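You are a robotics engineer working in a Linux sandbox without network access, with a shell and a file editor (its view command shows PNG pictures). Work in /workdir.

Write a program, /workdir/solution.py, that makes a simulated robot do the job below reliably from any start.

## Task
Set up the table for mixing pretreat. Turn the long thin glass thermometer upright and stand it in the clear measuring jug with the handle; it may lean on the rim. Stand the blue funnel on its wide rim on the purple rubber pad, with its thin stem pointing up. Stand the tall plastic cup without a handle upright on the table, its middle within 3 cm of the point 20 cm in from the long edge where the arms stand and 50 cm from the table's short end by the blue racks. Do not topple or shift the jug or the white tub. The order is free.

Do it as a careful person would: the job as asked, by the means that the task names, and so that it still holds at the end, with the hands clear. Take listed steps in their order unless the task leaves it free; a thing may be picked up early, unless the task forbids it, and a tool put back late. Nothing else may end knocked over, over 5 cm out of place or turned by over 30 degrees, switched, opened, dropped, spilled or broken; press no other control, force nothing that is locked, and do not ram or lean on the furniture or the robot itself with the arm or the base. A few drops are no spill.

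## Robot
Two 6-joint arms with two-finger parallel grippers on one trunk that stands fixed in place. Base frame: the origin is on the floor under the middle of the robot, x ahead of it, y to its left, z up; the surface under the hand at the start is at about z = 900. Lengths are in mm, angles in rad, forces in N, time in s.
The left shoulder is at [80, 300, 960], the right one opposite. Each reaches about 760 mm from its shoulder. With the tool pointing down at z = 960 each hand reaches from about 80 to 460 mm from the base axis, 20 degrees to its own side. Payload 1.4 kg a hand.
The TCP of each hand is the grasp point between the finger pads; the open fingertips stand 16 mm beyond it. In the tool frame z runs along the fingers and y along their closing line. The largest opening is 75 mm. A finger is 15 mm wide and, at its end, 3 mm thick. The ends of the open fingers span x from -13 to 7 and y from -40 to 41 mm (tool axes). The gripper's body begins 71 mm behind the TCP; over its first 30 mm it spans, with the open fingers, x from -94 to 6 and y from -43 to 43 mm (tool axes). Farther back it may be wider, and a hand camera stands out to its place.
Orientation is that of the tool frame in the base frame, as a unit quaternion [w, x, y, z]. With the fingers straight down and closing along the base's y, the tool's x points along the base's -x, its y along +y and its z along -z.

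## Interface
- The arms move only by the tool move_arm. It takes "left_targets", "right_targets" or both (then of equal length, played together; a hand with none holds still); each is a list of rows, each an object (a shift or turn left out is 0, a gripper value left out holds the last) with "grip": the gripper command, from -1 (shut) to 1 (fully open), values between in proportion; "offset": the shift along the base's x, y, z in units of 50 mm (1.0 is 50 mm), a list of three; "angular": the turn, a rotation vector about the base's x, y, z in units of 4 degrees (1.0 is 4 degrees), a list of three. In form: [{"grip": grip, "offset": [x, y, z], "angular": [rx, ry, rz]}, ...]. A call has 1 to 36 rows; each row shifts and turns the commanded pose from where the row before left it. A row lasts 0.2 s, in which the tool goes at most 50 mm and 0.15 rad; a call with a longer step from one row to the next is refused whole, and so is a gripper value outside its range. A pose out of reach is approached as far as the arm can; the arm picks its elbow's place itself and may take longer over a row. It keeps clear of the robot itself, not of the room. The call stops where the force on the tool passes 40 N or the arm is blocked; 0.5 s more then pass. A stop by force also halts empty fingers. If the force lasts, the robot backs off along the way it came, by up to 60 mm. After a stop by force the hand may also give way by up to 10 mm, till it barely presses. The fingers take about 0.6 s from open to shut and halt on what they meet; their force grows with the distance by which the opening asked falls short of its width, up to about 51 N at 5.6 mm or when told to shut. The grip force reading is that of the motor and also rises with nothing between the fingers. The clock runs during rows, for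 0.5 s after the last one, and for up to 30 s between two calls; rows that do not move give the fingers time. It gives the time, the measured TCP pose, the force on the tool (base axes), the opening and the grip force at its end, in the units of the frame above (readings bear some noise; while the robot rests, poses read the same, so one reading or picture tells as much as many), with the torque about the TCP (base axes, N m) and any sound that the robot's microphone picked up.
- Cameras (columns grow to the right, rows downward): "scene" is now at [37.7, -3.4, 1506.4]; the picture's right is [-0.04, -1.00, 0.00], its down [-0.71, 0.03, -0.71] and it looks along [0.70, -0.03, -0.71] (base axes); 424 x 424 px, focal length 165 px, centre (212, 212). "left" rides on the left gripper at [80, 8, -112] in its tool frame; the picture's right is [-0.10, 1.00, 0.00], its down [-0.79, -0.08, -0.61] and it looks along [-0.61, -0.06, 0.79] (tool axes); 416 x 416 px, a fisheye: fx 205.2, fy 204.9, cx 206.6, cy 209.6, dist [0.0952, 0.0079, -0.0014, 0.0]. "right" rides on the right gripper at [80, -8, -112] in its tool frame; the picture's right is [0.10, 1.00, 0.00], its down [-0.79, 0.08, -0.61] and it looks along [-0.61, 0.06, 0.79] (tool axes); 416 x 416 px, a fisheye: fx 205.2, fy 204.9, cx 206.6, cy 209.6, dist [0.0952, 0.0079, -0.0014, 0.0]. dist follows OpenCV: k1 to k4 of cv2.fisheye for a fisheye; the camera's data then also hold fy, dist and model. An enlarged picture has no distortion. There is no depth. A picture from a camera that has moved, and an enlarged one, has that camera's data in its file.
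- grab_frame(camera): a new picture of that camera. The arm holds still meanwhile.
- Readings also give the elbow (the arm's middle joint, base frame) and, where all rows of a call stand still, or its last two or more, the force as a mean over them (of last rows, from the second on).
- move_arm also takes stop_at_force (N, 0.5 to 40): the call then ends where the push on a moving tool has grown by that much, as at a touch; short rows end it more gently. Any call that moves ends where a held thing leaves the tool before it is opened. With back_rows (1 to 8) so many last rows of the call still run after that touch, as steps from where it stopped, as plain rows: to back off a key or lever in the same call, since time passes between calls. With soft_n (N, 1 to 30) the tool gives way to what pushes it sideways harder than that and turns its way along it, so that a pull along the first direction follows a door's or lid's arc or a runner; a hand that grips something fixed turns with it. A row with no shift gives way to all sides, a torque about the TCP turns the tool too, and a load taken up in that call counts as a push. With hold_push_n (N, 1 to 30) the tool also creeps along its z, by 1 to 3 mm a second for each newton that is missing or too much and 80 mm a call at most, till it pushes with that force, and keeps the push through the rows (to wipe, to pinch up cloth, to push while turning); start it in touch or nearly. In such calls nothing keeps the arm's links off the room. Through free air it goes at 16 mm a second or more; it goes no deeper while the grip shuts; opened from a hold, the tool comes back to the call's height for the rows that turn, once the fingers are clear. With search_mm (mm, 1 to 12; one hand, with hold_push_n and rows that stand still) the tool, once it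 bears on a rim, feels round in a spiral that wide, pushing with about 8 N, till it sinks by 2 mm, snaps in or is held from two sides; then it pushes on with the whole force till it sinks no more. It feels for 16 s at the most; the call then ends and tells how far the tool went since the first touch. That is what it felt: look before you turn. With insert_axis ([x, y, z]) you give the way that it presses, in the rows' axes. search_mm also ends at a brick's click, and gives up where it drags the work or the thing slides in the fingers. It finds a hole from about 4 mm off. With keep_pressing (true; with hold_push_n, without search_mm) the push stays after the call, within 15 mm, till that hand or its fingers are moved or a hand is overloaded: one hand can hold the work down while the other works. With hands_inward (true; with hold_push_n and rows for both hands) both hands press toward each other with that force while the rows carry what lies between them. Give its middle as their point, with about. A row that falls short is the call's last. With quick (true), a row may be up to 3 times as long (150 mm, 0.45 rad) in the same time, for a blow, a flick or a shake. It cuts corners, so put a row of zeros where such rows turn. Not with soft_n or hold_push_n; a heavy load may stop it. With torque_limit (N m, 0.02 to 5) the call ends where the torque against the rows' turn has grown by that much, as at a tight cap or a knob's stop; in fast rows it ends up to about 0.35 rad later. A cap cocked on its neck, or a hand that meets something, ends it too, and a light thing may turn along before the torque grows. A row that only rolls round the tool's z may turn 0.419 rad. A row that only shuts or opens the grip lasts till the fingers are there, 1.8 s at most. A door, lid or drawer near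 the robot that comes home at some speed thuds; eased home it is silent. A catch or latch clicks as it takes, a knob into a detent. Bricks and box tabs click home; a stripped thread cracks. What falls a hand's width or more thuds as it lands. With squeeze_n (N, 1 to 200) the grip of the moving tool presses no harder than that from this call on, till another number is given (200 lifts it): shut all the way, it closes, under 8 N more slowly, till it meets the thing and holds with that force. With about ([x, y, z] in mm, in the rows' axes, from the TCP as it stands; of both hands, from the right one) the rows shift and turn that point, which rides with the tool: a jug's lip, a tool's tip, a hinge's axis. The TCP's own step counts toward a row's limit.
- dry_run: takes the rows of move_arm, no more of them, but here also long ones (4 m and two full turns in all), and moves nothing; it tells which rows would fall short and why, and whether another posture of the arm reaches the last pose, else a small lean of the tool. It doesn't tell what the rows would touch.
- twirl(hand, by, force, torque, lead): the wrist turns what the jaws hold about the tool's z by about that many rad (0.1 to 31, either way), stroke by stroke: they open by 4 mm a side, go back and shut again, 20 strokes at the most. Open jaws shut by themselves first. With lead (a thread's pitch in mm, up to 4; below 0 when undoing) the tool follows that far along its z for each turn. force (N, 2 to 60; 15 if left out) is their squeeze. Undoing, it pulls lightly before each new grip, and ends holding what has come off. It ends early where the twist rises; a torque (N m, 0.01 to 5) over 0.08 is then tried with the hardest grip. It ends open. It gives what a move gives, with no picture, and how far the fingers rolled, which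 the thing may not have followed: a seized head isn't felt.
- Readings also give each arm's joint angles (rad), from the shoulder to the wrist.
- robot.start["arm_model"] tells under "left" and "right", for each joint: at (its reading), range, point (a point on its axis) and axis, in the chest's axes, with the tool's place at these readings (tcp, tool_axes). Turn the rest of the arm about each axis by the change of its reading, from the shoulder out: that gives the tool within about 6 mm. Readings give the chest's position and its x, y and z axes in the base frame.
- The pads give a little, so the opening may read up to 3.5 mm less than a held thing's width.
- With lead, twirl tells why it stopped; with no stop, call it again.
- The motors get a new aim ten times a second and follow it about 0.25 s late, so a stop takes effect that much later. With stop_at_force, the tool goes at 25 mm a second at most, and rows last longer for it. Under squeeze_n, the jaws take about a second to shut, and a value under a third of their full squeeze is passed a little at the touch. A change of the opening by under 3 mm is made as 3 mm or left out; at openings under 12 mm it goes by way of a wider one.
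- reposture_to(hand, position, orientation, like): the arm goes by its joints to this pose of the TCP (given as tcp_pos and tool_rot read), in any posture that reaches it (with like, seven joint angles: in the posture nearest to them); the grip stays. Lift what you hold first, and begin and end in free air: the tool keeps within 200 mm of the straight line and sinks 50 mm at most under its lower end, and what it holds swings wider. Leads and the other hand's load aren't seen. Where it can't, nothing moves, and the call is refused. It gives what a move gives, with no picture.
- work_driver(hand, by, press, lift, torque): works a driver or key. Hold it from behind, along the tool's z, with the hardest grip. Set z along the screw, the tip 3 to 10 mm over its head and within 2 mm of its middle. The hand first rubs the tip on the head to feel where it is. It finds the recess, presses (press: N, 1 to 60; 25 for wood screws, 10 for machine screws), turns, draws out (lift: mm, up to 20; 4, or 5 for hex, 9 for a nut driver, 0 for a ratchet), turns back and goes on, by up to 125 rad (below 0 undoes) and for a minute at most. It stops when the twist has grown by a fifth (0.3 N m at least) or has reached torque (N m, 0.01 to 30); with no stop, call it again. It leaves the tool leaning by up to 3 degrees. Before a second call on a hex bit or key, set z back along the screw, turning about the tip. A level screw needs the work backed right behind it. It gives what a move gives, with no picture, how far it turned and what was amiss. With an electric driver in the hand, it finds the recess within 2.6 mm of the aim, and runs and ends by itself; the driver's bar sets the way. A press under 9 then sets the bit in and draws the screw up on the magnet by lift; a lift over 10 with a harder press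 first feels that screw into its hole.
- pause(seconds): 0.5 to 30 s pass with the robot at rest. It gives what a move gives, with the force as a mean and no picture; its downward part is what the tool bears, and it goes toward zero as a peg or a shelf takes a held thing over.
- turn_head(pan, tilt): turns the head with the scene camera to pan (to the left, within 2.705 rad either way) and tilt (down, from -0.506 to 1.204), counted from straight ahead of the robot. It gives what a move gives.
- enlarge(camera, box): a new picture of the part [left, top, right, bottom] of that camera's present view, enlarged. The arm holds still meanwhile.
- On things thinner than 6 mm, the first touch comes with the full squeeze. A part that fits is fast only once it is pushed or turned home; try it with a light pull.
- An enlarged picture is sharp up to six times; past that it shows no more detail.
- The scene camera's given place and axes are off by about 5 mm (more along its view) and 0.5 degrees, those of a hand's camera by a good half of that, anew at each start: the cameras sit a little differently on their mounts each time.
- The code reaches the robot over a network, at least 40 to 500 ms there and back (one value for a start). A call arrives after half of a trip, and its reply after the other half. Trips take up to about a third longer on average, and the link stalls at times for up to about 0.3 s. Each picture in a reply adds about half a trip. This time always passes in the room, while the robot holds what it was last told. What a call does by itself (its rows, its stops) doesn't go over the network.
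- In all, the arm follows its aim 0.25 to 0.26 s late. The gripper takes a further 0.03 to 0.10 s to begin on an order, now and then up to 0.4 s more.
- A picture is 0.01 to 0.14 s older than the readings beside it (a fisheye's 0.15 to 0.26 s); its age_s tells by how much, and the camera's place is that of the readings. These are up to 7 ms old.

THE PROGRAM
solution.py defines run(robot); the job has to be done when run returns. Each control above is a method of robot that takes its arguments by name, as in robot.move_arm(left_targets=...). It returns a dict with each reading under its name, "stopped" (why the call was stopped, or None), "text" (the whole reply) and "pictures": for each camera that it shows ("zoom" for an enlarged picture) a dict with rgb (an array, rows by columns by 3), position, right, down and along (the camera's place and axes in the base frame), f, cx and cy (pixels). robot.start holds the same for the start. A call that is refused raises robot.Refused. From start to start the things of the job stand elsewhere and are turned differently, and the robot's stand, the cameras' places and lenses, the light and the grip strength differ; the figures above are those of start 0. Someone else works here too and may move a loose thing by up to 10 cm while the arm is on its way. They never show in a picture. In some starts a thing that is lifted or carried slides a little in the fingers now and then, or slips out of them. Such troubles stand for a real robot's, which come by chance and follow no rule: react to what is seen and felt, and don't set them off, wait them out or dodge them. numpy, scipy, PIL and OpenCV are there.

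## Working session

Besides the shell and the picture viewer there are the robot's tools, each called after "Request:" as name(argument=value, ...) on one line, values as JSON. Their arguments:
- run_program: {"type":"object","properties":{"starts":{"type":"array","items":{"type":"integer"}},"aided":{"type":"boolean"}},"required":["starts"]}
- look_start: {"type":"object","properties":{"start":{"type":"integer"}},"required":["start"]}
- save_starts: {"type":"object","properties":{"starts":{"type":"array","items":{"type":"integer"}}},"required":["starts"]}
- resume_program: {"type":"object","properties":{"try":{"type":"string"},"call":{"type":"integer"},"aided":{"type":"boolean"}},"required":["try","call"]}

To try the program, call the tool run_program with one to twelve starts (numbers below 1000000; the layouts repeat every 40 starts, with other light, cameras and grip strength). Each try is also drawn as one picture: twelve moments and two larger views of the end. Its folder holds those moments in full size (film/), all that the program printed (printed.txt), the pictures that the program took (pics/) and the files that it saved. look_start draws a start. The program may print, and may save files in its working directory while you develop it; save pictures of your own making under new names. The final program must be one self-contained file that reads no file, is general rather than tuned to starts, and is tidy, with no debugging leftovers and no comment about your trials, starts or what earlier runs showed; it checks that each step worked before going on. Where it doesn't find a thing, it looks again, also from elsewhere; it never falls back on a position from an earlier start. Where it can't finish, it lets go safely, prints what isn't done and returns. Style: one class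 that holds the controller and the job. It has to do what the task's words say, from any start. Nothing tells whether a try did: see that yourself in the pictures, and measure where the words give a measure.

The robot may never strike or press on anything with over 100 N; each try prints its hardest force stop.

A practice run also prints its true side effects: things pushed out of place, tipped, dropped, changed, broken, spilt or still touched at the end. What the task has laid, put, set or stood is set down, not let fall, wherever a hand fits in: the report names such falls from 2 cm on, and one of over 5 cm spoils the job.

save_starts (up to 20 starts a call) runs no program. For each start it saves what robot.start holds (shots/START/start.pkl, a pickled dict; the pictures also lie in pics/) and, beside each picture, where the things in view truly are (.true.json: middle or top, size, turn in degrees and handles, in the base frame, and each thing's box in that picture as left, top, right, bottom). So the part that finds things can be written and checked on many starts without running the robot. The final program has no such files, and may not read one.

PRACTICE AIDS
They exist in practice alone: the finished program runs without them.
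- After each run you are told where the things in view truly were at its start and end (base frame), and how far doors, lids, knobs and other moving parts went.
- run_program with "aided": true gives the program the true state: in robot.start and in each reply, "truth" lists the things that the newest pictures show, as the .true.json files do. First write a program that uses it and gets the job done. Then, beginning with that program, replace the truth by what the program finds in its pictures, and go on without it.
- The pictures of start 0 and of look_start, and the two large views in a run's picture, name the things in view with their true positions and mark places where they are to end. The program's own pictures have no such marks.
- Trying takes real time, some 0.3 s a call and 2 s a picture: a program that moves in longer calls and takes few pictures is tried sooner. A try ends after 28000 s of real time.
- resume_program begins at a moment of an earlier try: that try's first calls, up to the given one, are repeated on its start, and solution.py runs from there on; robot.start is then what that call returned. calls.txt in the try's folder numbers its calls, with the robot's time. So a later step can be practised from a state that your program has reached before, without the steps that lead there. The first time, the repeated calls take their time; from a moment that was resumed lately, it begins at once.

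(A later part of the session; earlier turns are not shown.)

```bash
cd /workdir && cat src/a_head.py src/b_optics.py src/c_find.py
```

```text
"""Sets the table for mixing pretreat: thermometer into the jug, funnel onto the pad, cup onto its spot.

Lengths are in mm and angles in radians unless a name or comment says degrees.
"""
import itertools

import cv2
import numpy as np
from scipy.optimize import least_squares
from scipy.spatial.transform import Rotation

UP = np.array([0.0, 0.0, 1.0])
TABLE_Z = 900.0
TABLE_DEPTH = 766.0
WORK_LENGTH = 1000.0            # of free table, from the short end to the sleeve press
PRESS_TOP = 1045.0
SPOT_IN, SPOT_ALONG = 200.0, 500.0

# Turned things as (radius, height) from the foot up.
PROFILE = {
    'cup': [(35.0, 0.0), (47.0, 136.0), (48.7, 138.5)],
    'funnel': [(57.5, 0.0), (57.5, 4.0), (8.0, 70.0), (5.6, 125.0)],
    'jug': [(50.0, 0.0), (60.0, 145.0)],
    'tub': [(31.0, 0.0), (43.0, 98.0), (47.0, 98.1), (47.0, 108.0)],
}
MIN_MERIT = {'cup': 0.6, 'jug': 0.58, 'tub': 0.45, 'rod': 0.35}
SIGHT_MERIT = {'cup': 0.38, 'funnel': 0.45, 'rod': 0.45}
PAD_SIZE = (150.0, 85.0, 12.0)
ROD_LENGTH, ROD_RADIUS, SHAFT_RADIUS = 300.0, 5.0, 4.2
BULB_AT, COLLAR_AT = 8.5, 281.5     # from the thermometer's lower end

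SIDE = {'left': 1.0, 'right': -1.0}
JOINT_LOW = np.array([-2.0, -1.51, 0.42, -1.51, -1.51, -2.035])
JOINT_HIGH = np.array([2.0, 2.035, 2.95, 1.51, 1.51, 2.035])
JOINT_RESERVE = np.array([0.1, 0.1, 0.25, 0.16, 0.16, 0.2])  # that a plan should leave to the limits
JOINT_FRICTION = np.array([0.001, 0.013, 0.010, 0.009, 0.0015, 0.001])
# The independent ways in which the true joint angles stray from their readings, one standard deviation each.
PLAY_MODES = np.radians([[0.5, 0, 0, 0, 0, 0], [0, 2.5, -3.3, 2.8, 0, 0], [0, 0.45, 0.2, 0, 0, 0],
                         [0, 0, 0, 1.1, 0, 0], [0.35, 0, 0, 0, 1.8, 0], [0, 0, 0, 0, 0, 3.5]])
FLEX = np.array([0, -0.5, 1, -0.5, 0, 0])                    # hardly moves the tool of a stretched arm
WRIST_TO_TCP = np.array([44.0, 0.0, 166.3])
HOME = np.array([1.22, -0.30, 1.20, 1.00, 0.0, 0.0])         # hand high and out to the side
FOLDED = [(-0.45, 1.55, 1.45), (-0.55, 1.35, 1.45)]          # shoulder, elbow and wrist on the way there
LOOKOUT = (0.0, 1.25, 1.4)                                   # and with the hand's camera over the table
MAX_OPENING = 75.0

# The hand as balls (x, y, z, radius) in the tool frame; a finger's y counts from its inner face.
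FINGER_BALLS = np.array([(0, 1, 9, 7), (-4, 3, -8, 11), (-12, 6, -27, 18), (-14, 10, -52, 20), (-55, 8, -55, 24)], float)
HAND_BALLS = np.array([(-44, 0, -95, 50), (-44, 0, -135, 40), (-44, 0, -166, 42), (-88, 0, -166, 36),
                       (45, 0, -120, 20), (80, 0, -112, 18)], float)
ARM_RADIUS = 40.0

OPENING = {'cup': 28.0, 'funnel': 50.0, 'rod': 36.0}
SQUEEZE = {'cup': 25.0, 'funnel': 20.0, 'rod': 22.0}
MAY_MOVE = 100.0                # how far someone else may shift a thing
CARRY_LIFT = 30.0
ROD_LEAN, ROD_OFF_MIDDLE = np.radians(8.0), 28.0
OVER_JUG = 185.0                # of the thermometer's lower end, from the jug's floor
FAR = {'cup': 700.0, 'funnel': 752.0}                   # from the arm's axis; a farther thing is first swept nearer
SWEPT_AT = {'cup': (41.0, 66.0), 'funnel': (7.5, 90.0)}  # radius and height, low enough for it not to tip
STOPOVER_COST = 6.0
MAX_TRANSFERS, MAX_SWEEPS = 8, 16                        # of one thing

THINGS = ('pad', 'rod', 'funnel', 'cup', 'jug', 'tub')
TASKS = {'cup': 'the cup does not stand on its spot', 'funnel': 'the funnel does not stand on the pad',
         'rod': 'the thermometer does not stand in the jug'}


class PretreatTable:
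    """Looks at the table, plans one transfer, makes it, and looks again till all three things stand right."""

    class Trouble(Exception):
        """A step didn't work out."""

    def __init__(self, robot):
        self.robot = robot
        self.reading = robot.start
        self.aim = {hand: self.read_pose(hand) for hand in SIDE}    # the commanded poses
        self.play = {hand: np.zeros(6) for hand in SIDE}            # true joint angles less their readings
        self.head_error = np.zeros(6)
        self.lens = self.corner = self.inward = None
        self.scene, self.last_seen = {}, {}                         # the things' places, now and at earlier looks
        self.grips, self.grip_costs = {}, {}
        for name, grips in (('cup', self.cup_grips()), ('funnel', self.funnel_grips()), ('rod', self.rod_grips())):
            self.grips[name], self.grip_costs[name] = (np.array(column) for column in zip(*grips))
        self.mistrust = {(name, hand): np.zeros(len(grips)) for name, grips in self.grips.items() for hand in SIDE}

    # ------------------------------------------------------------------ optics

    @staticmethod
    def unit(v):
        return v / np.maximum(np.linalg.norm(v, axis=-1, keepdims=True), 1e-9)

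    @staticmethod
    def heading(angle):
        return np.stack([np.cos(angle), np.sin(angle), np.zeros_like(angle)], -1)

    @staticmethod
    def as_view(shot):
        """A picture with its camera; the colours are smoothed, and raised so that their logarithm is tame."""
        rgb = np.asarray(shot['rgb'], np.float32)
        return {'eye': np.array(shot['position'], float),
                'axes': np.array([shot['right'], shot['down'], shot['along']], float),
                'focal': np.array([shot['f'], shot.get('fy', shot['f'])], float),
                'centre': np.array([shot['cx'], shot['cy']], float),
                'dist': shot['dist'] if shot.get('model') == 'fisheye' else None,
                'rgb': cv2.GaussianBlur(rgb + 12, (0, 0), 0.8),
                'hidden': np.zeros(rgb.shape[:2], bool)}

    @staticmethod
    def displaced(view, change):
        """The view with its camera shifted by change[:3] and turned by change[3:6] degrees."""
        turn = Rotation.from_rotvec(change[3:6], degrees=True).as_matrix()
        return dict(view, eye=view['eye'] + change[:3], axes=view['axes'] @ turn.T)

    @staticmethod
    def project(view, points):
        d = (np.asarray(points, float) - view['eye']) @ view['axes'].T
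        if view['dist'] is None:
            return view['centre'] + view['focal'] * d[..., :2] / np.maximum(d[..., 2:], 1.0)
        r = np.maximum(np.linalg.norm(d[..., :2], axis=-1, keepdims=True), 1e-9)
        angle = np.arctan2(r, d[..., 2:])
        bent = angle * np.polyval([*view['dist'][::-1], 1.0], angle ** 2)
        return view['centre'] + view['focal'] * d[..., :2] * bent / r

    def ray(self, view, pixels):
        xy = (np.asarray(pixels, float) - view['centre']) / view['focal']
        depth = np.ones_like(xy[..., :1])
        if view['dist'] is not None:
            angle = bent = np.maximum(np.linalg.norm(xy, axis=-1, keepdims=True), 1e-9)
            for _ in range(8):
                angle = bent / np.polyval([*view['dist'][::-1], 1.0], angle ** 2)
            xy, depth = xy * np.sin(angle) / bent, np.cos(angle)
        return self.unit(np.concatenate([xy, depth], -1) @ view['axes'])

    def cast(self, view, pixels, height):
        """Where the pixels' rays come down to that height."""
        d = self.ray(view, pixels)
        return view['eye'] + d * (height - view['eye'][2]) / np.minimum(d[..., 2:], -1e-3)

    @staticmethod
    def sample(image, pixels):
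        """The image's values at a two-dimensional array of pixels."""
        grid = np.clip(pixels - 0.5, -9, 9999).astype(np.float32)
        return cv2.remap(image, grid[..., 0], grid[..., 1], cv2.INTER_LINEAR, borderMode=cv2.BORDER_REPLICATE)

    @staticmethod
    def in_sight(view, pixels):
        size = np.array(view['hidden'].shape[::-1])
        at = np.clip(pixels, 0, size - 1).astype(int)
        return ((pixels > 3) & (pixels < size - 3)).all(-1) & ~view['hidden'][at[..., 1], at[..., 0]]

    def trace(self, view, points, tangents):
        """Pixels of an outline and its outward normals in the picture."""
        pixels = self.project(view, points)
        along = self.unit(self.project(view, points + 0.1 * tangents) - pixels)
        return pixels, np.stack([-along[..., 1], along[..., 0]], -1)

    def segment(self, a, b, step):
        t = np.arange(0.5, np.linalg.norm(b - a) / step) * step
        way = self.unit(b - a)
        return a + np.outer(t, way), np.tile(way, (len(t), 1))

    def outline(self, name, foot, eye, step):
        """Points and tangents of the outline of an upright turned thing, and of its top rim."""
        profile = np.array(PROFILE[name])
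        offset = eye - foot
        far, bearing = np.hypot(*offset[:2]), np.arctan2(offset[1], offset[0])
        rises = np.diff(np.vstack([[0, 0], profile, [0, profile[-1, 1]]]), axis=0)
        points, tangents = [], []
        for k, (r, z) in enumerate(profile):
            a = np.linspace(0, 2 * np.pi, max(8, int(2 * np.pi * r / step)), endpoint=False)
            below, above = (dz * (far * np.cos(a - bearing) - r) > dr * (offset[2] - z) for dr, dz in rises[k:k + 2])
            convex = rises[k, 0] * rises[k + 1, 1] > rises[k, 1] * rises[k + 1, 0]
            shown = ((below != above) & convex) | (k == len(profile) - 1 and r > 10)
            points.append(r * self.heading(a[shown]) + z * UP)
            tangents.append(self.heading(a[shown] + np.pi / 2) * np.where(above & ~below, -1, 1)[shown, None]
                            * (-1 if k == len(profile) - 1 and offset[2] < z else 1))
        for (r, z), (dr, dz) in zip(profile[:-1], rises[1:-1]):
            cosine = (r + dr / dz * (offset[2] - z)) / far
            for side in (1, -1) if abs(cosine) < 1 and dz > step else ():
                out = self.heading(bearing + side * np.arccos(cosine))
                p, t = self.segment(r * out + z * UP, (r + dr) * out + (z + dz) * UP, step)
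                points.append(p)
                tangents.append(side * t)
        return foot + np.vstack(points), np.vstack(tangents)

    def support(self, view, points, tangents, blur):
        """How well each of many outlines runs along edges of the picture (up to 1)."""
        pixels, normals = self.trace(view, points, tangents)
        light = np.log(cv2.GaussianBlur(view['rgb'].mean(-1), (0, 0), blur))
        slope = self.sample(np.dstack(np.gradient(light)[::-1]), pixels)
        aligned, total = (slope * normals).sum(-1) ** 2, (slope ** 2).sum(-1)
        seen = self.in_sight(view, pixels)
        merit = ((2 * aligned - total) / (total + (0.007 / blur) ** 2) * seen).sum(1)
        return merit / np.maximum(seen.sum(1), 0.75 * seen.sum(1).max() + 1)

    def nearest_edges(self, view, pixels, normals, width):
        """For each pixel, how far along its normal the likeliest edge lies, and how well it shows (0 to 1)."""
        steps = np.arange(-np.ceil(2 * width) - 1, np.ceil(2 * width) + 1.1, 0.5)
        line = pixels[:, None] + steps[:, None] * normals[:, None]
        sideways = 1.2 * (normals[:, None, ::-1] * [-1, 1])
        tone = sum(self.sample(view['rgb'], line + k * sideways) for k in (-1, 0, 1))
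        tone /= tone.mean(1, keepdims=True) + 1
        slope = np.sqrt(((tone[:, 3:-1] - tone[:, 1:-3]) ** 2).mean(-1))
        left, mid, right, steps = slope[:, :-2], slope[:, 1:-1], slope[:, 2:], steps[3:-3]
        merit = ((mid >= left) & (mid > right)) * mid ** 2 / (mid ** 2 + 0.03 ** 2) * np.exp(-0.5 * (steps / width) ** 2)
        best = np.arange(len(merit)), merit.argmax(1)
        between = (left - right)[best] / np.minimum((left - 2 * mid + right)[best], -1e-9)
        return steps[best[1]] + 0.25 * np.clip(between, -2, 2), merit[best] * self.in_sight(view, pixels)

    def fit_edges(self, model, start, spread, widths, prior=None):
        """Adjusts parameters till the outlines that model(x, x_held) lists as (view, points, tangents) lie on edges.

        Returns the parameters and, for each outline, how well it is borne out (0 to 1).
        """
        x, spread = np.array(start, float), np.array(spread, float)
        prior = x.copy() if prior is None else prior
        for width in widths:
            parts = model(x, x)
            traces = [self.trace(*part) for part in parts]
            found = [self.nearest_edges(part[0], *trace, width) for part, trace in zip(parts, traces)]
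            gap, merit = (np.concatenate(column) for column in zip(*found))
            pixels, normals = (np.vstack(column) for column in zip(*traces))
            jacobian = np.array([
                ((np.vstack([self.project(v, p) for v, p, _ in model(x + nudge, x)]) - pixels) * normals).sum(1)
                for nudge in np.diag(0.01 * spread)]).T / (0.01 * spread)
            step = np.zeros(len(x))
            for _ in range(3):
                weight = merit / (1 + ((gap - jacobian @ step) / (0.7 * width)) ** 2) / (0.5 * (width + 1) ** 2)
                step = np.linalg.solve(jacobian.T @ (jacobian * weight[:, None]) + np.diag(spread ** -2),
                                       jacobian.T @ (weight * gap) + (prior - x) / spread ** 2)
            x += step
        seen = [max(self.in_sight(part[0], trace[0]).sum(), 12) for part, trace in zip(parts, traces)]
        return x, [merit.sum() / count for (_, merit), count in zip(found, seen)]

    def stitch(self, tiles):
        """One view from enlargements of the same picture, with their exposures matched."""
        focal = tiles[0]['focal']
        corners = np.array([(np.array(c) - t['centre']) * focal / t['focal']
                            for t in tiles for c in ((0, 0), t['hidden'].shape[::-1])])
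        centre, size = -corners.min(0), tuple(int(n) for n in np.ptp(corners, axis=0))
        total, weights = np.zeros((*size[::-1], 3), np.float32), np.zeros((*size[::-1], 1), np.float32)
        for tile in tiles:
            scale = focal / tile['focal']
            warp = np.c_[np.diag(scale), centre - scale * tile['centre'] + (scale - 1) / 2]
            tone = cv2.warpAffine(np.log(tile['rgb']), warp, size, borderMode=cv2.BORDER_REPLICATE)
            cover = cv2.dilate(cv2.warpAffine(np.ones(tile['hidden'].shape, np.uint8), warp, size), np.ones((5, 5)))
            weight = np.minimum(cv2.distanceTransform(cover, cv2.DIST_L1, 3), 200)[..., None] ** 2
            shared = (weights * weight)[..., 0] > 0
            if shared.any():
                tone += np.median(total[shared] / weights[shared] - tone[shared], axis=0)
            total += tone * weight
            weights += weight
        return dict(tiles[0], centre=centre, rgb=np.exp(total / np.maximum(weights, 1e-6)), hidden=weights[..., 0] < 5)

    # ------------------------------------------------------------------ finding things

    def on_table(self, x, y):
        """The point x in from the near edge and y along from the short end."""
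        return self.corner + np.multiply.outer(x, self.inward) + np.multiply.outer(y, np.cross(self.inward, UP))

    def edge_gap(self, points):
        """How far inside the free part of the table the points lie."""
        x, y = (points - self.corner) @ self.inward, (points - self.corner) @ np.cross(self.inward, UP)
        return np.minimum(np.minimum(x, TABLE_DEPTH - x), np.minimum(y, WORK_LENGTH - y))

    def table_edges(self, corner, inward):
        along = np.cross(inward, UP)
        far = corner + TABLE_DEPTH * inward
        return [self.segment(corner, corner + WORK_LENGTH * along, 12), self.segment(corner, far, 12),
                self.segment(far, far + WORK_LENGTH * along, 12)]

    def find_table(self, view):
        """Finds the table's corner by the racks, and how far the scene camera sits from where it is said to."""
        light = np.log(view['rgb'].mean(-1))

        def rise(points, way):
            inside, outside = (self.sample(light, self.project(view, points + k * np.array(way))) for k in (1, -1))
            return np.clip(inside - outside, -0.1, 0.25).mean(1)

        xs, ys = np.arange(180.0, 620.0, 3.0), np.arange(50.0, 900.0, 3.0)
        lines = np.stack(np.broadcast_arrays(xs[:, None], np.linspace(-350, 200, 60), TABLE_Z), -1)
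        far = rise(lines + [TABLE_DEPTH, 0, 0], (-18, 0, 0))
        near = xs[(rise(lines, (7, 0, 0)) + cv2.dilate(far, np.ones((15, 1)))[:, 0]).argmax()]
        lines = np.stack(np.broadcast_arrays(near + np.linspace(30, 720, 60), ys[:, None], TABLE_Z), -1)
        end = ys[(rise(lines, (0, -8, 0)) + rise(lines, (0, -30, 0))).argmax()]

        def model(x, _):
            edges = self.table_edges(np.array([x[6], x[7], TABLE_Z]), self.heading(x[8]))
            return [(self.displaced(view, x), *edge) for edge in edges]

        x, merits = self.fit_edges(model, [0] * 6 + [near, end, 0], [3, 3, 3, 0.4, 0.4, 0.4, 30, 30, 0.005],
                                   (8, 6, 4, 3, 2, 1.5, 1))
        if min(merits) < 0.35:
            return False
        self.head_error, self.corner, self.inward = x[:6], np.array([x[6], x[7], TABLE_Z]), self.heading(x[8])
        return True

    def tint(self, view):
        """The logarithm of the view's colours against that of the bare table."""
        spots = self.on_table(*np.meshgrid(np.arange(10, TABLE_DEPTH, 15), np.arange(10, WORK_LENGTH, 15)))
        pixels = self.project(view, spots)
        tones = self.sample(view['rgb'], pixels)[self.in_sight(view, pixels)]
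        if len(tones) < 20:
            tones = view['rgb'].reshape(-1, 3)
        return np.log(view['rgb'] / np.median(tones[tones.sum(1) >= np.median(tones.sum(1))], axis=0))

    def excess(self, view, colour):
        """By how much each pixel is of that colour; below zero where it isn't."""
        red, green, blue = np.moveaxis(self.tint(view), -1, 0)
        redness = np.minimum(red - green, red - blue) - 0.5 * np.abs(green - blue)
        return {'red': redness - 0.25, 'pale red': redness - 0.09, 'yellow': np.minimum(red - blue, green - blue) - 0.27,
                'blue': np.minimum(blue - red - 0.35, blue - green - 0.2), 'white': np.minimum(red, green) + 0.45,
                'purple': np.minimum(np.minimum(red, blue) - green - 0.08, -0.6 - green)}[colour]

    def patches(self, view, colour):
        """Patches of a colour as (strength, pixels), the strongest first."""
        excess = self.excess(view, colour)
        count, labels, stats, _ = cv2.connectedComponentsWithStats(((excess > 0) & ~view['hidden']).astype(np.uint8))
        strengths = np.bincount(labels.ravel(), np.maximum(excess, 0).ravel(), count)
        order = [k for k in np.argsort(-strengths) if k > 0 and stats[k, cv2.CC_STAT_AREA] >= 3]
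        return [(strengths[k], np.argwhere(labels == k)[:, ::-1] + 0.5) for k in order[:60]]

    def rank_places(self, view, name, feet):
        """How well the outline of an upright cup, jug or tub shows with its foot at each of these places."""
        (r0, _), (r1, height), (rim, top) = PROFILE[name][0], PROFILE[name][1], PROFILE[name][-1]
        offset = view['eye'] - feet
        bearing = np.arctan2(offset[:, 1], offset[:, 0])[:, None]
        half = np.arccos(np.clip((r0 + (r1 - r0) / height * offset[:, 2:]) / np.hypot(offset[:, :1], offset[:, 1:2]), -1, 1))
        around = np.linspace(0, 2 * np.pi, 16, endpoint=False)
        up = np.linspace(0.08, 0.88, 7)[:, None]
        left, right, base = self.heading(bearing + half), self.heading(bearing - half), bearing + half * np.linspace(-1, 1, 9)
        wall = [(out * (r0 + (r1 - r0) * up) + height * up * UP, out * (r1 - r0) + height * UP + 0 * up) for out in (left, right)]
        rings = [(r0 * self.heading(base), self.heading(base + np.pi / 2)),
                 (rim * self.heading(bearing + around) + top * UP, self.heading(bearing + around + np.pi / 2))]
        points, tangents = (np.concatenate(column, axis=1) for column in zip(*wall, *rings))
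        return self.support(view, feet[:, None] + points, tangents, 0.9)

    def fit_upright(self, view, name, foot):
        """The foot of an upright thing that stands about there, and how well its outline shows."""
        def model(x, held):
            points, tangents = self.outline(name, np.append(held, foot[2]), view['eye'], 4)
            return [(view, points + np.append(x - held, 0), tangents)]

        scale = view['focal'][0] / np.linalg.norm(foot - view['eye'])
        x, (merit,) = self.fit_edges(model, foot[:2], [15, 15], [max(1.2, scale * w) for w in (8, 5, 3, 2, 1.5, 1.5)])
        return np.append(x, foot[2]), merit

    def masked(self, view, *bodies):
        """The view with the pictures of these convex sets of points marked as hidden."""
        hidden = view['hidden'].astype(np.uint8)
        for points in bodies:
            hull = cv2.convexHull(np.clip(self.project(view, points), -3000, 3000).astype(np.int32))
            cv2.fillConvexPoly(hidden, hull, 1)
            cv2.polylines(hidden, [hull], True, 1, 7)
        return dict(view, hidden=hidden > 0)

    def without(self, view, feet):
        """The view with upright things, given by name and foot, marked as hidden."""
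        for name, foot in feet.items():
            rings = [foot + r * self.heading(np.linspace(0, 2 * np.pi, 24)) + z * UP for r, z in PROFILE[name]]
            view = self.masked(view, *(np.vstack(pair) for pair in zip(rings, rings[1:])))
        return view

    def find_vessel(self, view, name, taken, near=None):
        """The foot of the upright cup, jug or tub; it doesn't share a place with any of the feet in taken."""
        feet = self.on_table(*np.meshgrid(np.arange(25, TABLE_DEPTH - 20, 5), np.arange(25, WORK_LENGTH, 6))).reshape(-1, 3)
        if near is not None:
            feet = feet[np.linalg.norm(feet - near, axis=1) < 130]
        for foot in taken:
            feet = feet[np.linalg.norm(feet - foot, axis=1) > 70]
        merits, leads = self.rank_places(view, name, feet), []
        for _ in range(3):
            best = feet[merits.argmax()]
            leads.append(self.fit_upright(view, name, best)[0])
            merits[np.linalg.norm(feet - best, axis=1) < 30] = -1
        merits = self.rank_places(view, name, np.array(leads))
        return leads[merits.argmax()] if merits.max() > MIN_MERIT[name] else None

    def find_funnel(self, view, pad):
        """The foot of the funnel where it stands on its rim, on the table or on the pad."""
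        for _, pixels in self.patches(view, 'blue'):
            middle = self.cast(view, pixels.mean(0), TABLE_Z + 25)
            area = len(pixels) * (np.linalg.norm(middle - view['eye']) / view['focal'][0]) ** 2
            if self.edge_gap(middle) > 0 and 3000 < area < 16000:
                on_pad = pad is not None and self.pad_gap(pad, middle) < 40
                foot, merit = self.fit_upright(view, 'funnel', np.append(middle[:2], TABLE_Z + on_pad * PAD_SIZE[2]))
                if merit > 0.55:
                    return foot
        return None

    def pad_gap(self, pad, point):
        """How far the point lies outside the pad, seen from above; below zero inside it."""
        offset = point - pad[0]
        return np.maximum(abs(offset @ pad[1]) - PAD_SIZE[0] / 2, abs(offset @ np.cross(pad[1], UP)) - PAD_SIZE[1] / 2)

    def find_pad(self, view):
        """The middle of the pad's top and the direction of its length: where it covers most purple and least bare table."""
        step = 2.5
        spots = self.on_table(*np.meshgrid(np.arange(0, TABLE_DEPTH, step), np.arange(0, WORK_LENGTH, step))) + PAD_SIZE[2] * UP
        pixels = self.project(view, spots - 4 * UP)
        purple, white = ((self.sample(self.excess(view, colour), pixels) > 0) & self.in_sight(view, pixels) for colour in ('purple', 'white'))
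        votes = cv2.morphologyEx(purple.astype(np.float32), cv2.MORPH_OPEN, np.ones((2, 2))) - white
        around = spots[:73, :73] - spots[36, 36]
        best = 1200 / step ** 2, None
        for way in self.heading(np.radians(np.arange(0.0, 180.0, 4.0))):
            cover = cv2.filter2D(votes, -1, (self.pad_gap((0, way), around) < 2).astype(np.float32), borderType=cv2.BORDER_CONSTANT)
            if cover.max() > best[0]:
                best = cover.max(), (spots[cover > 0.98 * cover.max()].mean(0), way)
        return best[1]

    def find_lying_rod(self, view):
        """The lower end of the thermometer and its direction, where it lies on the table."""
        marks = []
        for colour in ('red', 'yellow'):
            spots = [(strength, self.cast(view, pixels.mean(0), TABLE_Z + ROD_RADIUS), len(pixels))
                     for strength, pixels in self.patches(view, colour)]
            marks.append([(strength, p) for strength, p, count in spots if self.edge_gap(p) > -100
                          and count * (np.linalg.norm(p - view['eye']) / view['focal'][0]) ** 2 < 700])
        pairs = [(a * b, bulb, collar) for a, bulb in marks[0] for b, collar in marks[1]
                 if abs(np.linalg.norm(collar - bulb) - COLLAR_AT + BULB_AT) < 20 and self.edge_gap((bulb + collar) / 2) > 0]
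        if not pairs:
            return None
        _, bulb, collar = max(pairs, key=lambda pair: pair[0])
        way = self.unit(collar - bulb)
        return (bulb + collar) / 2 - way * (BULB_AT + COLLAR_AT) / 2, way

    def find_standing_rod(self, view, jug):
        """The lower end of the thermometer and its direction, where its shaft runs from its collar down into the jug."""
        floor = np.array([(x, y, 10) for x in range(-48, 49, 2) for y in range(-48, 49, 2) if np.hypot(x, y) < 49]) + jug
        best = MIN_MERIT['rod'], None
        for (_, pixels), side in itertools.product(self.patches(view, 'yellow')[:3], (-1, 1)):
            ray = self.ray(view, pixels.mean(0))
            nearest = (floor - view['eye']) @ ray
            spare = (COLLAR_AT - 5) ** 2 - np.sum((floor - view['eye']) ** 2, 1) + nearest ** 2
            ways = self.unit(view['eye'] + np.outer(nearest + side * np.sqrt(np.maximum(spare, 0)), ray) - floor)
            fits = (spare > 0) & (ways[:, 2] > 0.75) & (np.hypot(*(floor + ways * 135 / ways[:, 2:] - jug).T[:2]) < 68)
            if fits.any():
                ends, ways = floor[fits, None], ways[fits, None]
                across = SHAFT_RADIUS * self.unit(np.cross(ways, view['eye'] - ends))
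                axis = ends + np.arange(5, COLLAR_AT - 20, 5)[:, None] * ways
                points = np.hstack([axis + across, axis - across])
                merits = self.support(view, points, ways + 0 * points, 0.9)
                if merits.max() > best[0]:
                    best = merits.max(), (ends[merits.argmax(), 0], ways[merits.argmax(), 0])
        return best[1]

    def fit_marks(self, view, marks, spread, doubt, bulb='red'):
        """Adjusts parameters till bulb and collar, which marks(x) gives, are where the picture shows them.

        Looks up to about doubt mm from where they are expected. Returns the parameters, the independent ways in which
        they may still be off (one standard deviation in each row), and the colours that were seen.
        """
        x, seen = np.zeros(len(spread)), {}
        for k, colour in enumerate((bulb, 'yellow')):
            expected = marks(x)[k]
            scale = view['focal'][0] / np.linalg.norm(expected - view['eye'])
            spots = [(min(strength / scale ** 2, 10), pixels.mean(0)) for strength, pixels in self.patches(view, colour)
                     if len(pixels) < (300, 700)[k] * scale ** 2]
            weights = [strength * np.exp(-2 * np.sum((at - self.project(view, expected)) ** 2) / (scale * doubt) ** 2)
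                       for strength, at in spots]
            if spots and max(weights) > 1:
                seen[colour] = k, spots[np.argmax(weights)][1], scale

        def misfit(x):
            pixels = self.project(view, marks(x * spread))
            return np.concatenate([x] + [(pixels[k] - at) / (1.5 * scale) for k, at, scale in seen.values()])

        fit = least_squares(misfit, x)
        return fit.x * spread, np.linalg.cholesky(np.linalg.inv(fit.jac.T @ fit.jac)).T * spread, list(seen)
```

```bash
cd /workdir && cat src/d_kin.py src/e_plan.py
```

```text
    # ------------------------------------------------------------------ poses and kinematics

    @staticmethod
    def turn(axis, angle):
        """Poses (4 x 4) that turn about the x, y or z axis (0, 1 or 2)."""
        pose = np.tile(np.eye(4), (*np.shape(angle), 1, 1))
        i, j = (axis + 1) % 3, (axis + 2) % 3
        pose[..., i, i] = pose[..., j, j] = np.cos(angle)
        pose[..., j, i] = np.sin(angle)
        pose[..., i, j] = -pose[..., j, i]
        return pose

    @staticmethod
    def shift(offset):
        """Poses (4 x 4) that only shift."""
        pose = np.tile(np.eye(4), (*np.shape(offset)[:-1], 1, 1))
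        pose[..., :3, 3] = offset
        return pose

    @staticmethod
    def apply(pose, points):
        return points @ np.swapaxes(pose[..., :3, :3], -1, -2) + pose[..., None, :3, 3]

    @staticmethod
    def mount(hand):
        """Where the arm's first axis meets the height of its shoulder."""
        return np.array([60.0, 300.0 * SIDE[hand], 960.0])

    @staticmethod
    def home(hand):
        return HOME * [SIDE[hand], 1, 1, 1, 1, 1]

    def bearing(self, hand, points):
        offset = points - self.mount(hand)
        return np.arctan2(offset[..., 1], offset[..., 0])

    def links(self, hand, q):
        """The poses of elbow, forearm's end, wrist centre and tool for these joint angles."""
        shoulder = self.shift(self.mount(hand)) @ self.turn(2, q[..., 0]) @ self.shift([20, 0, 0])
        elbow = shoulder @ self.turn(1, q[..., 1]) @ self.shift([0, 0, 264])
        forearm = elbow @ self.turn(1, q[..., 2]) @ self.shift([-60, 0, 245])
        wrist = forearm @ self.turn(1, q[..., 3]) @ self.shift([0, 0, 74])
        return elbow, forearm, wrist, wrist @ self.turn(0, q[..., 4]) @ self.turn(2, q[..., 5]) @ self.shift(WRIST_TO_TCP)

    def tool_pose(self, hand, q):
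        return self.links(hand, q)[-1]

    def joints_for(self, hand, pose):
        """Joint angles that give these tool poses; NaN where there are none."""
        wrist = pose[..., :3, 3] - pose[..., :3, :3] @ WRIST_TO_TCP
        base = self.bearing(hand, wrist)
        local = self.turn(2, -base) @ pose
        pitch = (np.arctan2(local[..., 0, 2], local[..., 2, 2]) + np.pi / 4) % (2 * np.pi) - np.pi / 4
        wrist = wrist - self.mount(hand)
        out = np.hypot(wrist[..., 0], wrist[..., 1]) - 20 - 74 * np.sin(pitch)
        up = wrist[..., 2] - 74 * np.cos(pitch)
        forearm = np.hypot(60, 245)
        bend = np.arccos(np.clip((out ** 2 + up ** 2 - 264 ** 2 - forearm ** 2) / (2 * 264 * forearm), -1, 1))
        shoulder = np.arctan2(out, up) - np.arctan2(forearm * np.sin(bend), 264 + forearm * np.cos(bend))
        elbow = bend + np.arctan2(60, 245)
        q = np.stack([base, shoulder, elbow, pitch - shoulder - elbow, -np.arcsin(np.clip(local[..., 1, 2], -1, 1)),
                      np.arctan2(local[..., 1, 0], local[..., 1, 1])], -1)
        readings = q - self.play[hand]
        allowed = ((readings >= JOINT_LOW) & (readings <= JOINT_HIGH)).all(-1) & (bend > 0)
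        return np.where(allowed[..., None], q, np.nan)

    def drawn_back(self, hand, pose, up, back):
        """The pose raised, and drawn back toward the arm's own axis."""
        return self.shift(up * UP - back * self.heading(self.bearing(hand, pose[..., :3, 3]))) @ pose

    # ------------------------------------------------------------------ keeping clear

    def cylinders_of(self, name, place):
        """A thing as upright cylinders (x, y, radius, top)."""
        if name == 'pad':
            return np.array([(*(place[0] + k * place[1])[:2], 54, place[0][2]) for k in (-42, 0, 42)])
        if self.stands(name, place):
            return np.array([(*place[0][:2], 115, TABLE_Z + ROD_LENGTH + 5)])
        if name == 'rod':
            return np.array([(*(place[0] + k * place[1])[:2], 14, TABLE_Z + 13) for k in np.linspace(8, 292, 11)])
        tiers = {'cup': [(50, 141)], 'tub': [(49, 110)], 'jug': [(112, 147)], 'funnel': [(78, 8), (50, 30), (30, 60), (12, 126)]}
        return np.array([(*place[:2], radius, place[2] + top) for radius, top in tiers[name]])

    def obstacles(self, scene, *skip):
        """The robot's trunk, the press and the things of a scene as cylinders; a thing that doesn't show counts where it last was."""
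        press = self.on_table(0, WORK_LENGTH + 9000)
        things = [self.cylinders_of(name, place) for name, place in {**self.last_seen, **scene}.items() if name not in skip]
        return np.vstack([(0, 0, 70, 1600), (*press[:2], 9000, PRESS_TOP), *things])

    @staticmethod
    def body_balls(name):
        """A thing of the job as balls (x, y, z, radius) in its own frame."""
        if name == 'rod':
            return np.array([(x, 0, 0, 6) for x in np.linspace(5, ROD_LENGTH - 5, 15)])
        around = np.linspace(0, 2 * np.pi, 10, endpoint=False)
        rings = {'cup': [(28, 8, 8), (20, 60, 22), (24, 118, 25)], 'funnel': [(68, 8, 8), (30, 20, 18)]}[name]
        return np.array([(r * np.cos(a), r * np.sin(a), z, size) for r, z, size in rings for a in around])

    @staticmethod
    def gaps(centres, radii, cylinders):
        """The least distance of each set of balls from the cylinders; below zero where they overlap."""
        beside = np.hypot(centres[..., :1] - cylinders[:, 0], centres[..., 1:2] - cylinders[:, 1]) - cylinders[:, 2]
        above = centres[..., 2:] - cylinders[:, 3]
        distance = np.hypot(np.maximum(beside, 0), np.maximum(above, 0)) + np.minimum(np.maximum(beside, above), 0)
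        return (distance.min(-1) - radii).min(-1)

    def clearance(self, hand, q, cylinders, opening, load=None):
        """The least gap that arm, hand and load (balls in the tool frame) leave to the things and the table."""
        elbow, forearm, wrist, tool = self.links(hand, q)
        fingers = FINGER_BALLS + [0, opening / 2, 0, 0]
        balls = np.vstack([fingers, fingers * [1, -1, 1, 1], HAND_BALLS] + ([] if load is None else [load]))
        arm = [elbow + (forearm - elbow) * k for k in (0, 0.25, 0.5, 0.75, 1)] + [(forearm + wrist) / 2]
        centres = np.concatenate([self.apply(tool, balls[:, :3]), np.stack(arm, -3)[..., :3, 3]], -2)
        radii = np.append(balls[:, 3], [ARM_RADIUS] * len(arm))
        over_table = centres[..., 2] - radii - TABLE_Z + 5
        over_table[..., [0, 1, len(fingers), len(fingers) + 1]] += 30
        over_table[..., 2 * len(fingers) + len(HAND_BALLS):len(balls)] += 15
        return np.minimum(self.gaps(centres, radii, cylinders), over_table.min(-1))

    def clearest(self, hand, paths, cylinders, opening, load=None):
        """The first of these paths (arrays of joint angles) that keeps well clear, else the best that is clear at all."""
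        best, best_gap = None, -8.0
        for path in paths:
            if not np.isnan(path).any():
                gaps = self.clearance(hand, path, cylinders, opening, load)
                travel = np.append(0, np.linalg.norm(np.diff(self.tool_pose(hand, path)[:, :3, 3], axis=0), axis=1).cumsum())
                needed = np.minimum(np.minimum(gaps[0] + 0.1 * travel, gaps[-1] + 0.1 * (travel[-1] - travel)) - 4, 22)
                if (gaps >= needed).all():
                    return path
                if gaps.min() > 4 and (gaps - needed).min() > best_gap:
                    best, best_gap = path, (gaps - needed).min()
        return best

    @staticmethod
    def through(stops, step):
        """Points at most about one step apart on the straight lines through the stops."""
        legs = [np.linspace(a, b, int(np.nan_to_num(np.abs((b - a) / step).max())) + 2)[1:] for a, b in zip(stops, stops[1:])]
        return np.vstack([stops[0], *legs])

    def free_path(self, hand, start, end, cylinders, opening, load=None):
        """Joint angles from start to end, by way of higher poses where the direct way isn't clear."""
        def escapes(q):
            pose = self.tool_pose(hand, q)
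            ways = [self.joints_for(hand, self.drawn_back(hand, pose, up, back))
                    for up, back in ((50, 20), (100, 50), (30, 90), (170, 90), (100, 0))]
            return [[]] + [[way] for way in ways if not np.isnan(way[0])]

        def length(stops):
            return (np.abs(np.diff(stops, axis=0)) * [3, 3, 2, 1, 1, 0.5]).sum() + 0.2 * len(stops)

        high = [np.array([base, *shape, *wrist]) for base in (start[0], end[0], start[0] + 0.5, start[0] - 0.5)
                for shape in (HOME[1:4], LOOKOUT, (0.3, 0.6, 1.2), (0.2, 0.9, 0.6))
                for wrist in (start[4:], end[4:])]
        middles = [[]] + [[q] for q in high] + [[q, np.append(end[0], q[1:])] for q in high[:8]]
        options = sorted(([start, *a, *b, *c, end] for a in escapes(start) for b in middles for c in escapes(end)), key=length)
        return self.clearest(hand, (self.through(stops, 0.04) for stops in options), cylinders, opening, load)

    def level_path(self, hand, start, end, cylinders, load):
        """Joint angles between two poses that differ by a turn about the vertical: as low and short as is clear."""
        def stop(position, twist):
            return np.append(position, twist)

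        def path(up, via):
            (a, twist_a), (b, twist_b) = ends
            level = max(a[2], b[2]) + up
            high = [self.drawn_back(hand, pose, level - pose[2, 3], 0.5 * (level - pose[2, 3]))[:3, 3] for pose in (start, end)]
            middle = [] if via is None else [stop(np.append(via[:2], level), (twist_a + twist_b) / 2)]
            track = self.through([stop(a, twist_a), stop(high[0], twist_a), *middle, stop(high[1], twist_b), stop(b, twist_b)],
                                 np.array([15, 15, 15, 0.06]))
            angles = self.bearing(hand, track[:, :3]) - self.bearing(hand, a) + track[:, 3]
            return self.joints_for(hand, self.shift(track[:, :3]) @ self.turn(2, angles) @ self.shift(-a) @ start)

        a, b = start[:3, 3], end[:3, 3]
        turned = end[:3, :3] @ start[:3, :3].T
        twist = np.arctan2(turned[1, 0], turned[0, 0]) - self.bearing(hand, b) + self.bearing(hand, a)
        roll = self.joints_for(hand, start)[5] - self.joints_for(hand, end)[5]
        ends = (a, 0.0), (b, (twist - roll + np.pi) % (2 * np.pi) - np.pi + roll)
        vias = sorted(self.grid(70, 50), key=lambda p: np.linalg.norm((p - a)[:2]) + np.linalg.norm((p - b)[:2]))
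        paths = (path(up, via) for up in (0, 25, 80, 125, 150) for via in [None, *vias[:50]])
        return self.clearest(hand, paths, cylinders, 10, load)

    def grid(self, margin, step):
        """Points on the free part of the table that one of the hands comes near."""
        points = self.on_table(*np.meshgrid(np.arange(margin, TABLE_DEPTH - margin, step),
                                            np.arange(margin, WORK_LENGTH - margin, step))).reshape(-1, 3)
        return points[np.min([np.linalg.norm(points - self.mount(hand), axis=1) for hand in SIDE], axis=0) < 700]

    # ------------------------------------------------------------------ grips

    def facing(self, tilt):
        """The tool pointing along x and down by that many degrees, closing sideways, its camera underneath."""
        return self.turn(1, np.radians(90.0 + tilt))

    def cup_grips(self):
        """The cup is wider than the jaws open, so it is pinched by its wall, one finger inside the rim."""
        for side, tilt in itertools.product((1, -1), (15, 18, 22, 26, 32, 40, 50, 60, 70)):
            slope = np.tan(np.radians(tilt))
            depth = min(17.0, 30 * slope)
            corner = [(depth / slope - min(depth * slope, 13)) / 2, 0, -depth]
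            wall = self.shift([0, side * 47.3, 140]) @ self.turn(0, -side * np.radians(5))
            yield wall @ self.shift(corner) @ self.facing(tilt) @ self.shift([-6.5, 0, -16]), (17 - depth) ** 2 / 8 + abs(tilt - 45) / 60

    def funnel_grips(self):
        """The funnel is taken by its stem."""
        for tilt, short in itertools.product((0, 4, 8, 14, 22, 32, 45, 60, 75), (2, 9)):
            height = 106 + max(0, 10 - tilt)
            yield self.shift([0, 0, height]) @ self.facing(tilt) @ self.shift([0, 0, -short]), abs(tilt - 30) / 30 + short / 3

    def rod_grips(self):
        """The thermometer is taken from above, with the fingertips down on the table."""
        for at, tilt, lean, flip in itertools.product((90, 150, 205, 230, 255), (50, 62, 75, 90, 103), (-8, 0, 8), (0, np.pi)):
            sine, cosine = np.sin(np.radians(tilt)), np.cos(np.radians(tilt))
            beyond = 16 - (ROD_RADIUS - 0.5 - 6.5 * abs(cosine)) / sine
            pose = (self.shift([at, 0, 0]) @ self.turn(0, np.radians(lean)) @ self.turn(2, flip)
                    @ self.facing(tilt) @ self.shift([0, 0, -beyond]))
            yield pose, ((tilt - 90) / 25) ** 2 + abs(lean) / 6 + abs(at - 190) / 100

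    def frames_at(self, name, place):
        """The frames that a thing can be given at a place on the table; a turned thing can face any way."""
        if name == 'rod':
            return (self.shift(place[0]) @ self.turn(2, np.arctan2(place[1][1], place[1][0])))[None]
        return self.shift(place) @ self.turn(2, np.radians(np.arange(-120.0, 121.0, 5.0)))

    def frames_in_jug(self, jug):
        """The frames of the thermometer standing in the jug, leaning a little toward the nearest part of the rim."""
        toward, spin = (a.ravel() for a in np.meshgrid(np.arange(8) * np.pi / 4, np.arange(24) * np.pi / 12))
        return (self.shift(jug + 5 * UP) @ self.turn(2, toward) @ self.shift([ROD_OFF_MIDDLE, 0, 0])
                @ self.turn(1, ROD_LEAN - np.pi / 2) @ self.turn(0, spin))

    def approach(self, name, hand, pose):
        """Where the open hand waits before it takes a thing at that pose, and where it goes after letting go."""
        if name == 'cup':
            return self.shift(28 * UP) @ pose @ self.shift([0, 0, -14])
        if name == 'funnel':
            return self.shift(6 * UP) @ pose @ self.shift([0, 0, -42])
        return self.drawn_back(hand, pose, 40, 10)

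    def key_poses(self, name, hand, frames, grips, in_jug):
        """The tool at a thing, with the fingers withdrawn from it, and with the thing lifted."""
        at = frames @ grips
        if in_jug:
            inward = -ROD_OFF_MIDDLE * self.unit(frames[..., :3, 0] * [1, 1, 0])
            return at, at @ self.shift([0, 0, -85]), self.shift(inward + OVER_JUG * UP) @ at
        return at, self.approach(name, hand, at), self.drawn_back(hand, at, CARRY_LIFT, 12)

    def rate(self, name, hand, frames, grips, cylinders, in_jug=False):
        """For each grip, the cost of using it in the best of the frames (inf if in none), and that frame."""
        costs = np.full((len(grips), len(frames)), np.inf)
        g, f = np.nonzero(~np.isnan(self.joints_for(hand, frames @ grips[:, None])[..., 0]))
        q = np.stack([self.joints_for(hand, pose) for pose in self.key_poses(name, hand, frames[f], grips[g], in_jug)])
        reached = ~np.isnan(q).any((0, 2))
        q, g, f = q[:, reached], g[reached], f[reached]
        gap = self.clearance(hand, q, cylinders, OPENING[name]).min(0)
        strain = (3 * np.maximum(1 - np.minimum(q - JOINT_LOW, JOINT_HIGH - q) / JOINT_RESERVE, 0) ** 1.5).max(0).sum(-1)
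        cost = (np.maximum(30 - gap, 0) / 12) ** 2 + strain + np.maximum(0.8 - q[0, :, 2], 0) + q[0, :, 4] ** 2 + 0.1 * q[0, :, 5] ** 2
        costs[g, f] = np.where(gap > 6, cost, np.inf)
        return costs.min(1), frames[costs.argmin(1)]

    # ------------------------------------------------------------------ planning

    def room_for(self, name, place, scene, *skip):
        """How much room a thing has at a place on the table."""
        balls = self.body_balls(name)
        centres = self.apply(self.frames_at(name, place)[0], balls[:, :3])
        to_edge = np.inf if skip else self.edge_gap(centres).min()
        return min(self.gaps(centres, balls[:, 3], self.obstacles(scene, name, *skip)), to_edge)

    def destination(self, name, scene):
        """Where a thing is to end, or None while that place is taken."""
        if name == 'rod':
            return (scene['jug'], UP) if 'jug' in scene else None
        if name == 'funnel':
            return scene['pad'][0] if 'pad' in scene and self.room_for(name, scene['pad'][0], scene, 'pad') > 0 else None
        spot = self.on_table(SPOT_IN, SPOT_ALONG)
        nearby = [spot] + list(spot + 12 * self.heading(np.arange(8) * np.pi / 4))
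        return next((place for place in nearby if self.room_for(name, place, scene) > 10), None)

    def stopovers(self, name, scene):
        """Free places where a thing can be set down for a new grip or for the other hand, the handiest first."""
        if name == 'rod':
            ways = self.heading(np.arange(12) * np.pi / 6)
            places = [(p + ROD_RADIUS * UP - 200 * way, way) for p in self.grid(60, 60) for way in ways]
            worth = [np.linalg.norm(end + 220 * way - self.mount('right')) + 0.5 * np.linalg.norm(end + 220 * way - self.mount('left'))
                     - 80 * way @ self.heading(self.bearing('right', end + 220 * way)) for end, way in places]
        else:
            places = self.grid(85, 45)
            worth = [sum(abs(np.linalg.norm(p - self.mount(hand)) - 520) for hand in SIDE) + 0.3 * np.linalg.norm(p - scene[name])
                     for p in places]
        return (places[k] for k in np.argsort(worth) if self.room_for(name, places[k], scene) > 35)

    @staticmethod
    def stands(name, place):
        """Whether this is the thermometer, and upright."""
        return name == 'rod' and place[1][2] > 0.5

    def site(self, name, place, scene):
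        """The rating of every grip of either hand on a thing at that place."""
        in_jug = self.stands(name, place)
        frames = self.frames_in_jug(place[0]) if in_jug else self.frames_at(name, place)
        cylinders = self.obstacles(scene, name)
        return {hand: self.rate(name, hand, frames, self.grips[name], cylinders, in_jug) for hand in SIDE}

    def transfers(self, name, source, target, place):
        """The cheapest transfer of each hand between two rated sites."""
        options = []
        for hand in SIDE:
            costs = source[hand][0] + target[hand][0] + self.grip_costs[name] + self.mistrust[name, hand]
            k = costs.argmin()
            options.append({'cost': costs[k], 'name': name, 'hand': hand, 'number': k, 'grip': self.grips[name][k],
                            'from': source[hand][1][k], 'to': target[hand][1][k], 'place': place})
        return sorted((t for t in options if np.isfinite(t['cost'])), key=lambda t: t['cost'])

    def load(self, name, grip):
        """A held thing as balls in the tool frame."""
        balls = self.body_balls(name)
        return np.c_[self.apply(np.linalg.inv(grip), balls[:, :3]), balls[:, 3]]

    def carry_path(self, transfer, scene):
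        """Joint angles from the lifted thing to above its new place, or None."""
        name, hand, grip = transfer['name'], transfer['hand'], transfer['grip']
        in_jug = self.stands(name, transfer['place'])
        start = self.key_poses(name, hand, transfer['from'], grip, False)[2]
        end = self.key_poses(name, hand, transfer['to'], grip, in_jug)[2]
        if in_jug:
            return self.free_path(hand, *self.joints_for(hand, np.array([start, end])), self.obstacles(scene, name), 10,
                                  self.load(name, grip))
        return self.level_path(hand, start, end, self.obstacles(scene, name), self.load(name, grip))

    def toll(self, transfer, scene):
        """What the ways to, with and from the thing add to a transfer's cost; inf where one of them is blocked."""
        name, hand, grip = transfer['name'], transfer['hand'], transfer['grip']
        in_jug = self.stands(name, transfer['place'])
        for frame, things, standing in ((transfer['from'], scene, False), (transfer['to'], {**scene, name: transfer['place']}, in_jug)):
            waiting = self.joints_for(hand, self.key_poses(name, hand, frame, grip, standing)[1])
            if self.free_path(hand, self.home(hand), waiting, self.obstacles(things), OPENING[name]) is None:
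                return np.inf
        path = self.carry_path(transfer, scene)
        if path is None:
            return np.inf
        return 0.0 if in_jug else np.ptp(self.tool_pose(hand, path)[:, 2, 3]) / 40

    def route(self, name, scene):
        """The cost of bringing a thing to its destination, directly or by way of a stopover, and the first transfer."""
        place = self.destination(name, scene)
        if place is None:
            return np.inf, None
        source, target = self.site(name, scene[name], scene), self.site(name, place, scene)
        best = np.inf, None
        for direct in self.transfers(name, source, target, place):
            if direct['cost'] < best[0]:
                best = min(best, (direct['cost'] + self.toll(direct, scene), direct), key=lambda route: route[0])
        if best[0] < STOPOVER_COST + 3 or not all(any(np.isfinite(s[h][0]).any() for h in SIDE) for s in (source, target)):
            return best
        routes = []
        for stop in itertools.islice(self.stopovers(name, scene), 60):
            middle = self.site(name, stop, scene)
            legs = zip(self.transfers(name, source, middle, stop), self.transfers(name, middle, target, place)[:1])
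            routes += [(first['cost'] + second['cost'] + STOPOVER_COST, first, second) for first, second in legs]
            if len(routes) > 8:
                break
        for cost, first, second in sorted(routes, key=lambda route: route[0])[:4]:
            if cost < best[0]:
                cost += self.toll(first, scene)
            if cost < best[0]:
                best = min(best, (cost + self.toll(second, {**scene, name: first['place']}), first), key=lambda route: route[0])
        return best

    def best_order(self, names, scene, known):
        """The cost of the best order in which to place these things, each one left undone counting 100, and its first transfer."""
        if names not in known:
            options = [(100.0 * len(names), None)]
            for name in names:
                cost, first = self.route(name, scene)
                if np.isfinite(cost):
                    rest = tuple(n for n in names if n != name)
                    after = self.best_order(rest, {**scene, name: self.destination(name, scene)}, known)[0]
                    options.append((cost + after + 0.5 * len(rest) * (name == 'rod'), first))
            known[names] = min(options, key=lambda option: option[0])
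        return known[names]

    def next_transfer(self, names):
        """The transfer to make now; where the things block each other, one of them is first set aside."""
        options = [self.best_order(names, self.scene, {})]
        for name in names if len(names) > 1 else ():
            if min(cost for cost, _ in options) < 100:
                break
            source = self.site(name, self.scene[name], self.scene)
            places = list(itertools.islice(self.stopovers(name, self.scene), 120))
            asides = (t for place in places[::8] for t in self.transfers(name, source, self.site(name, place, self.scene), place)[:1])
            for first in itertools.islice((t for t in asides if np.isfinite(self.toll(t, self.scene))), 5):
                after = self.best_order(names, {**self.scene, name: first['place']}, {})[0]
                options.append((first['cost'] + STOPOVER_COST + after, first))
                if after < 100:
                    break
        return min(options, key=lambda option: option[0])[1]

    def sweep_poses(self, name, hand, side, slant, overlap):
        """Shut fingers that come beside a thing, push it sideways and draw it toward the arm as they go; and where it ends."""
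        (radius, height), foot, stroke = SWEPT_AT[name], self.scene[name], 2.0 * overlap - 14
        drawn = overlap - 0.8 * stroke
        track = np.array([(-60, -16), (overlap, -10), (overlap, 1), (drawn, stroke), (drawn - 60, stroke - 20)])
        frame = self.shift(foot) @ self.turn(2, self.bearing(hand, foot) + side * slant)
        tips = self.shift(np.c_[track[:, 0], side * (track[:, 1] - radius), np.full(len(track), height)])
        poses = frame @ tips @ self.facing(5) @ self.turn(2, side * np.pi / 2) @ self.shift([-7, 0, -16])
        return poses, self.apply(frame, stroke * np.array([[-0.33, side, 0]]))[0]

    def best_sweep(self, name, hand, sides):
        """The sweep of this hand that brings a thing the most nearer and leaves it room, or None."""
        cylinders, foot, options = self.obstacles(self.scene, name), self.scene[name], []
        for side, slant, overlap in itertools.product(sides, np.radians(np.arange(-9, 20, 3)), range(14, 46, 2)):
            poses, place = self.sweep_poses(name, hand, side, slant, overlap)
            q = self.joints_for(hand, poses)
            if not np.isnan(q).any() and self.clearance(hand, q, cylinders, 0).min() > 8:
                room = min(self.room_for(name, p, self.scene) for p in (place, (foot + place) / 2))
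                gain = np.linalg.norm(foot - self.mount(hand)) - np.linalg.norm(place - self.mount(hand))
                if room > 10 and gain > 2:
                    options.append({'worth': gain * min(room + 20, 70), 'name': name, 'hand': hand, 'side': side, 'poses': poses})
        return max(options, key=lambda sweep: sweep['worth'], default=None)

    def next_sweep(self, names):
        """A sweep for one of these things that stands too far off for a sure grip, or None."""
        for name in names:
            distance, hand = min((np.hypot(*(self.scene[name] - self.mount(hand))[:2]), hand) for hand in SIDE)
            sweep = self.best_sweep(name, hand, (1, -1)) if distance > FAR[name] else None
            if sweep is not None:
                return sweep
        return None
```

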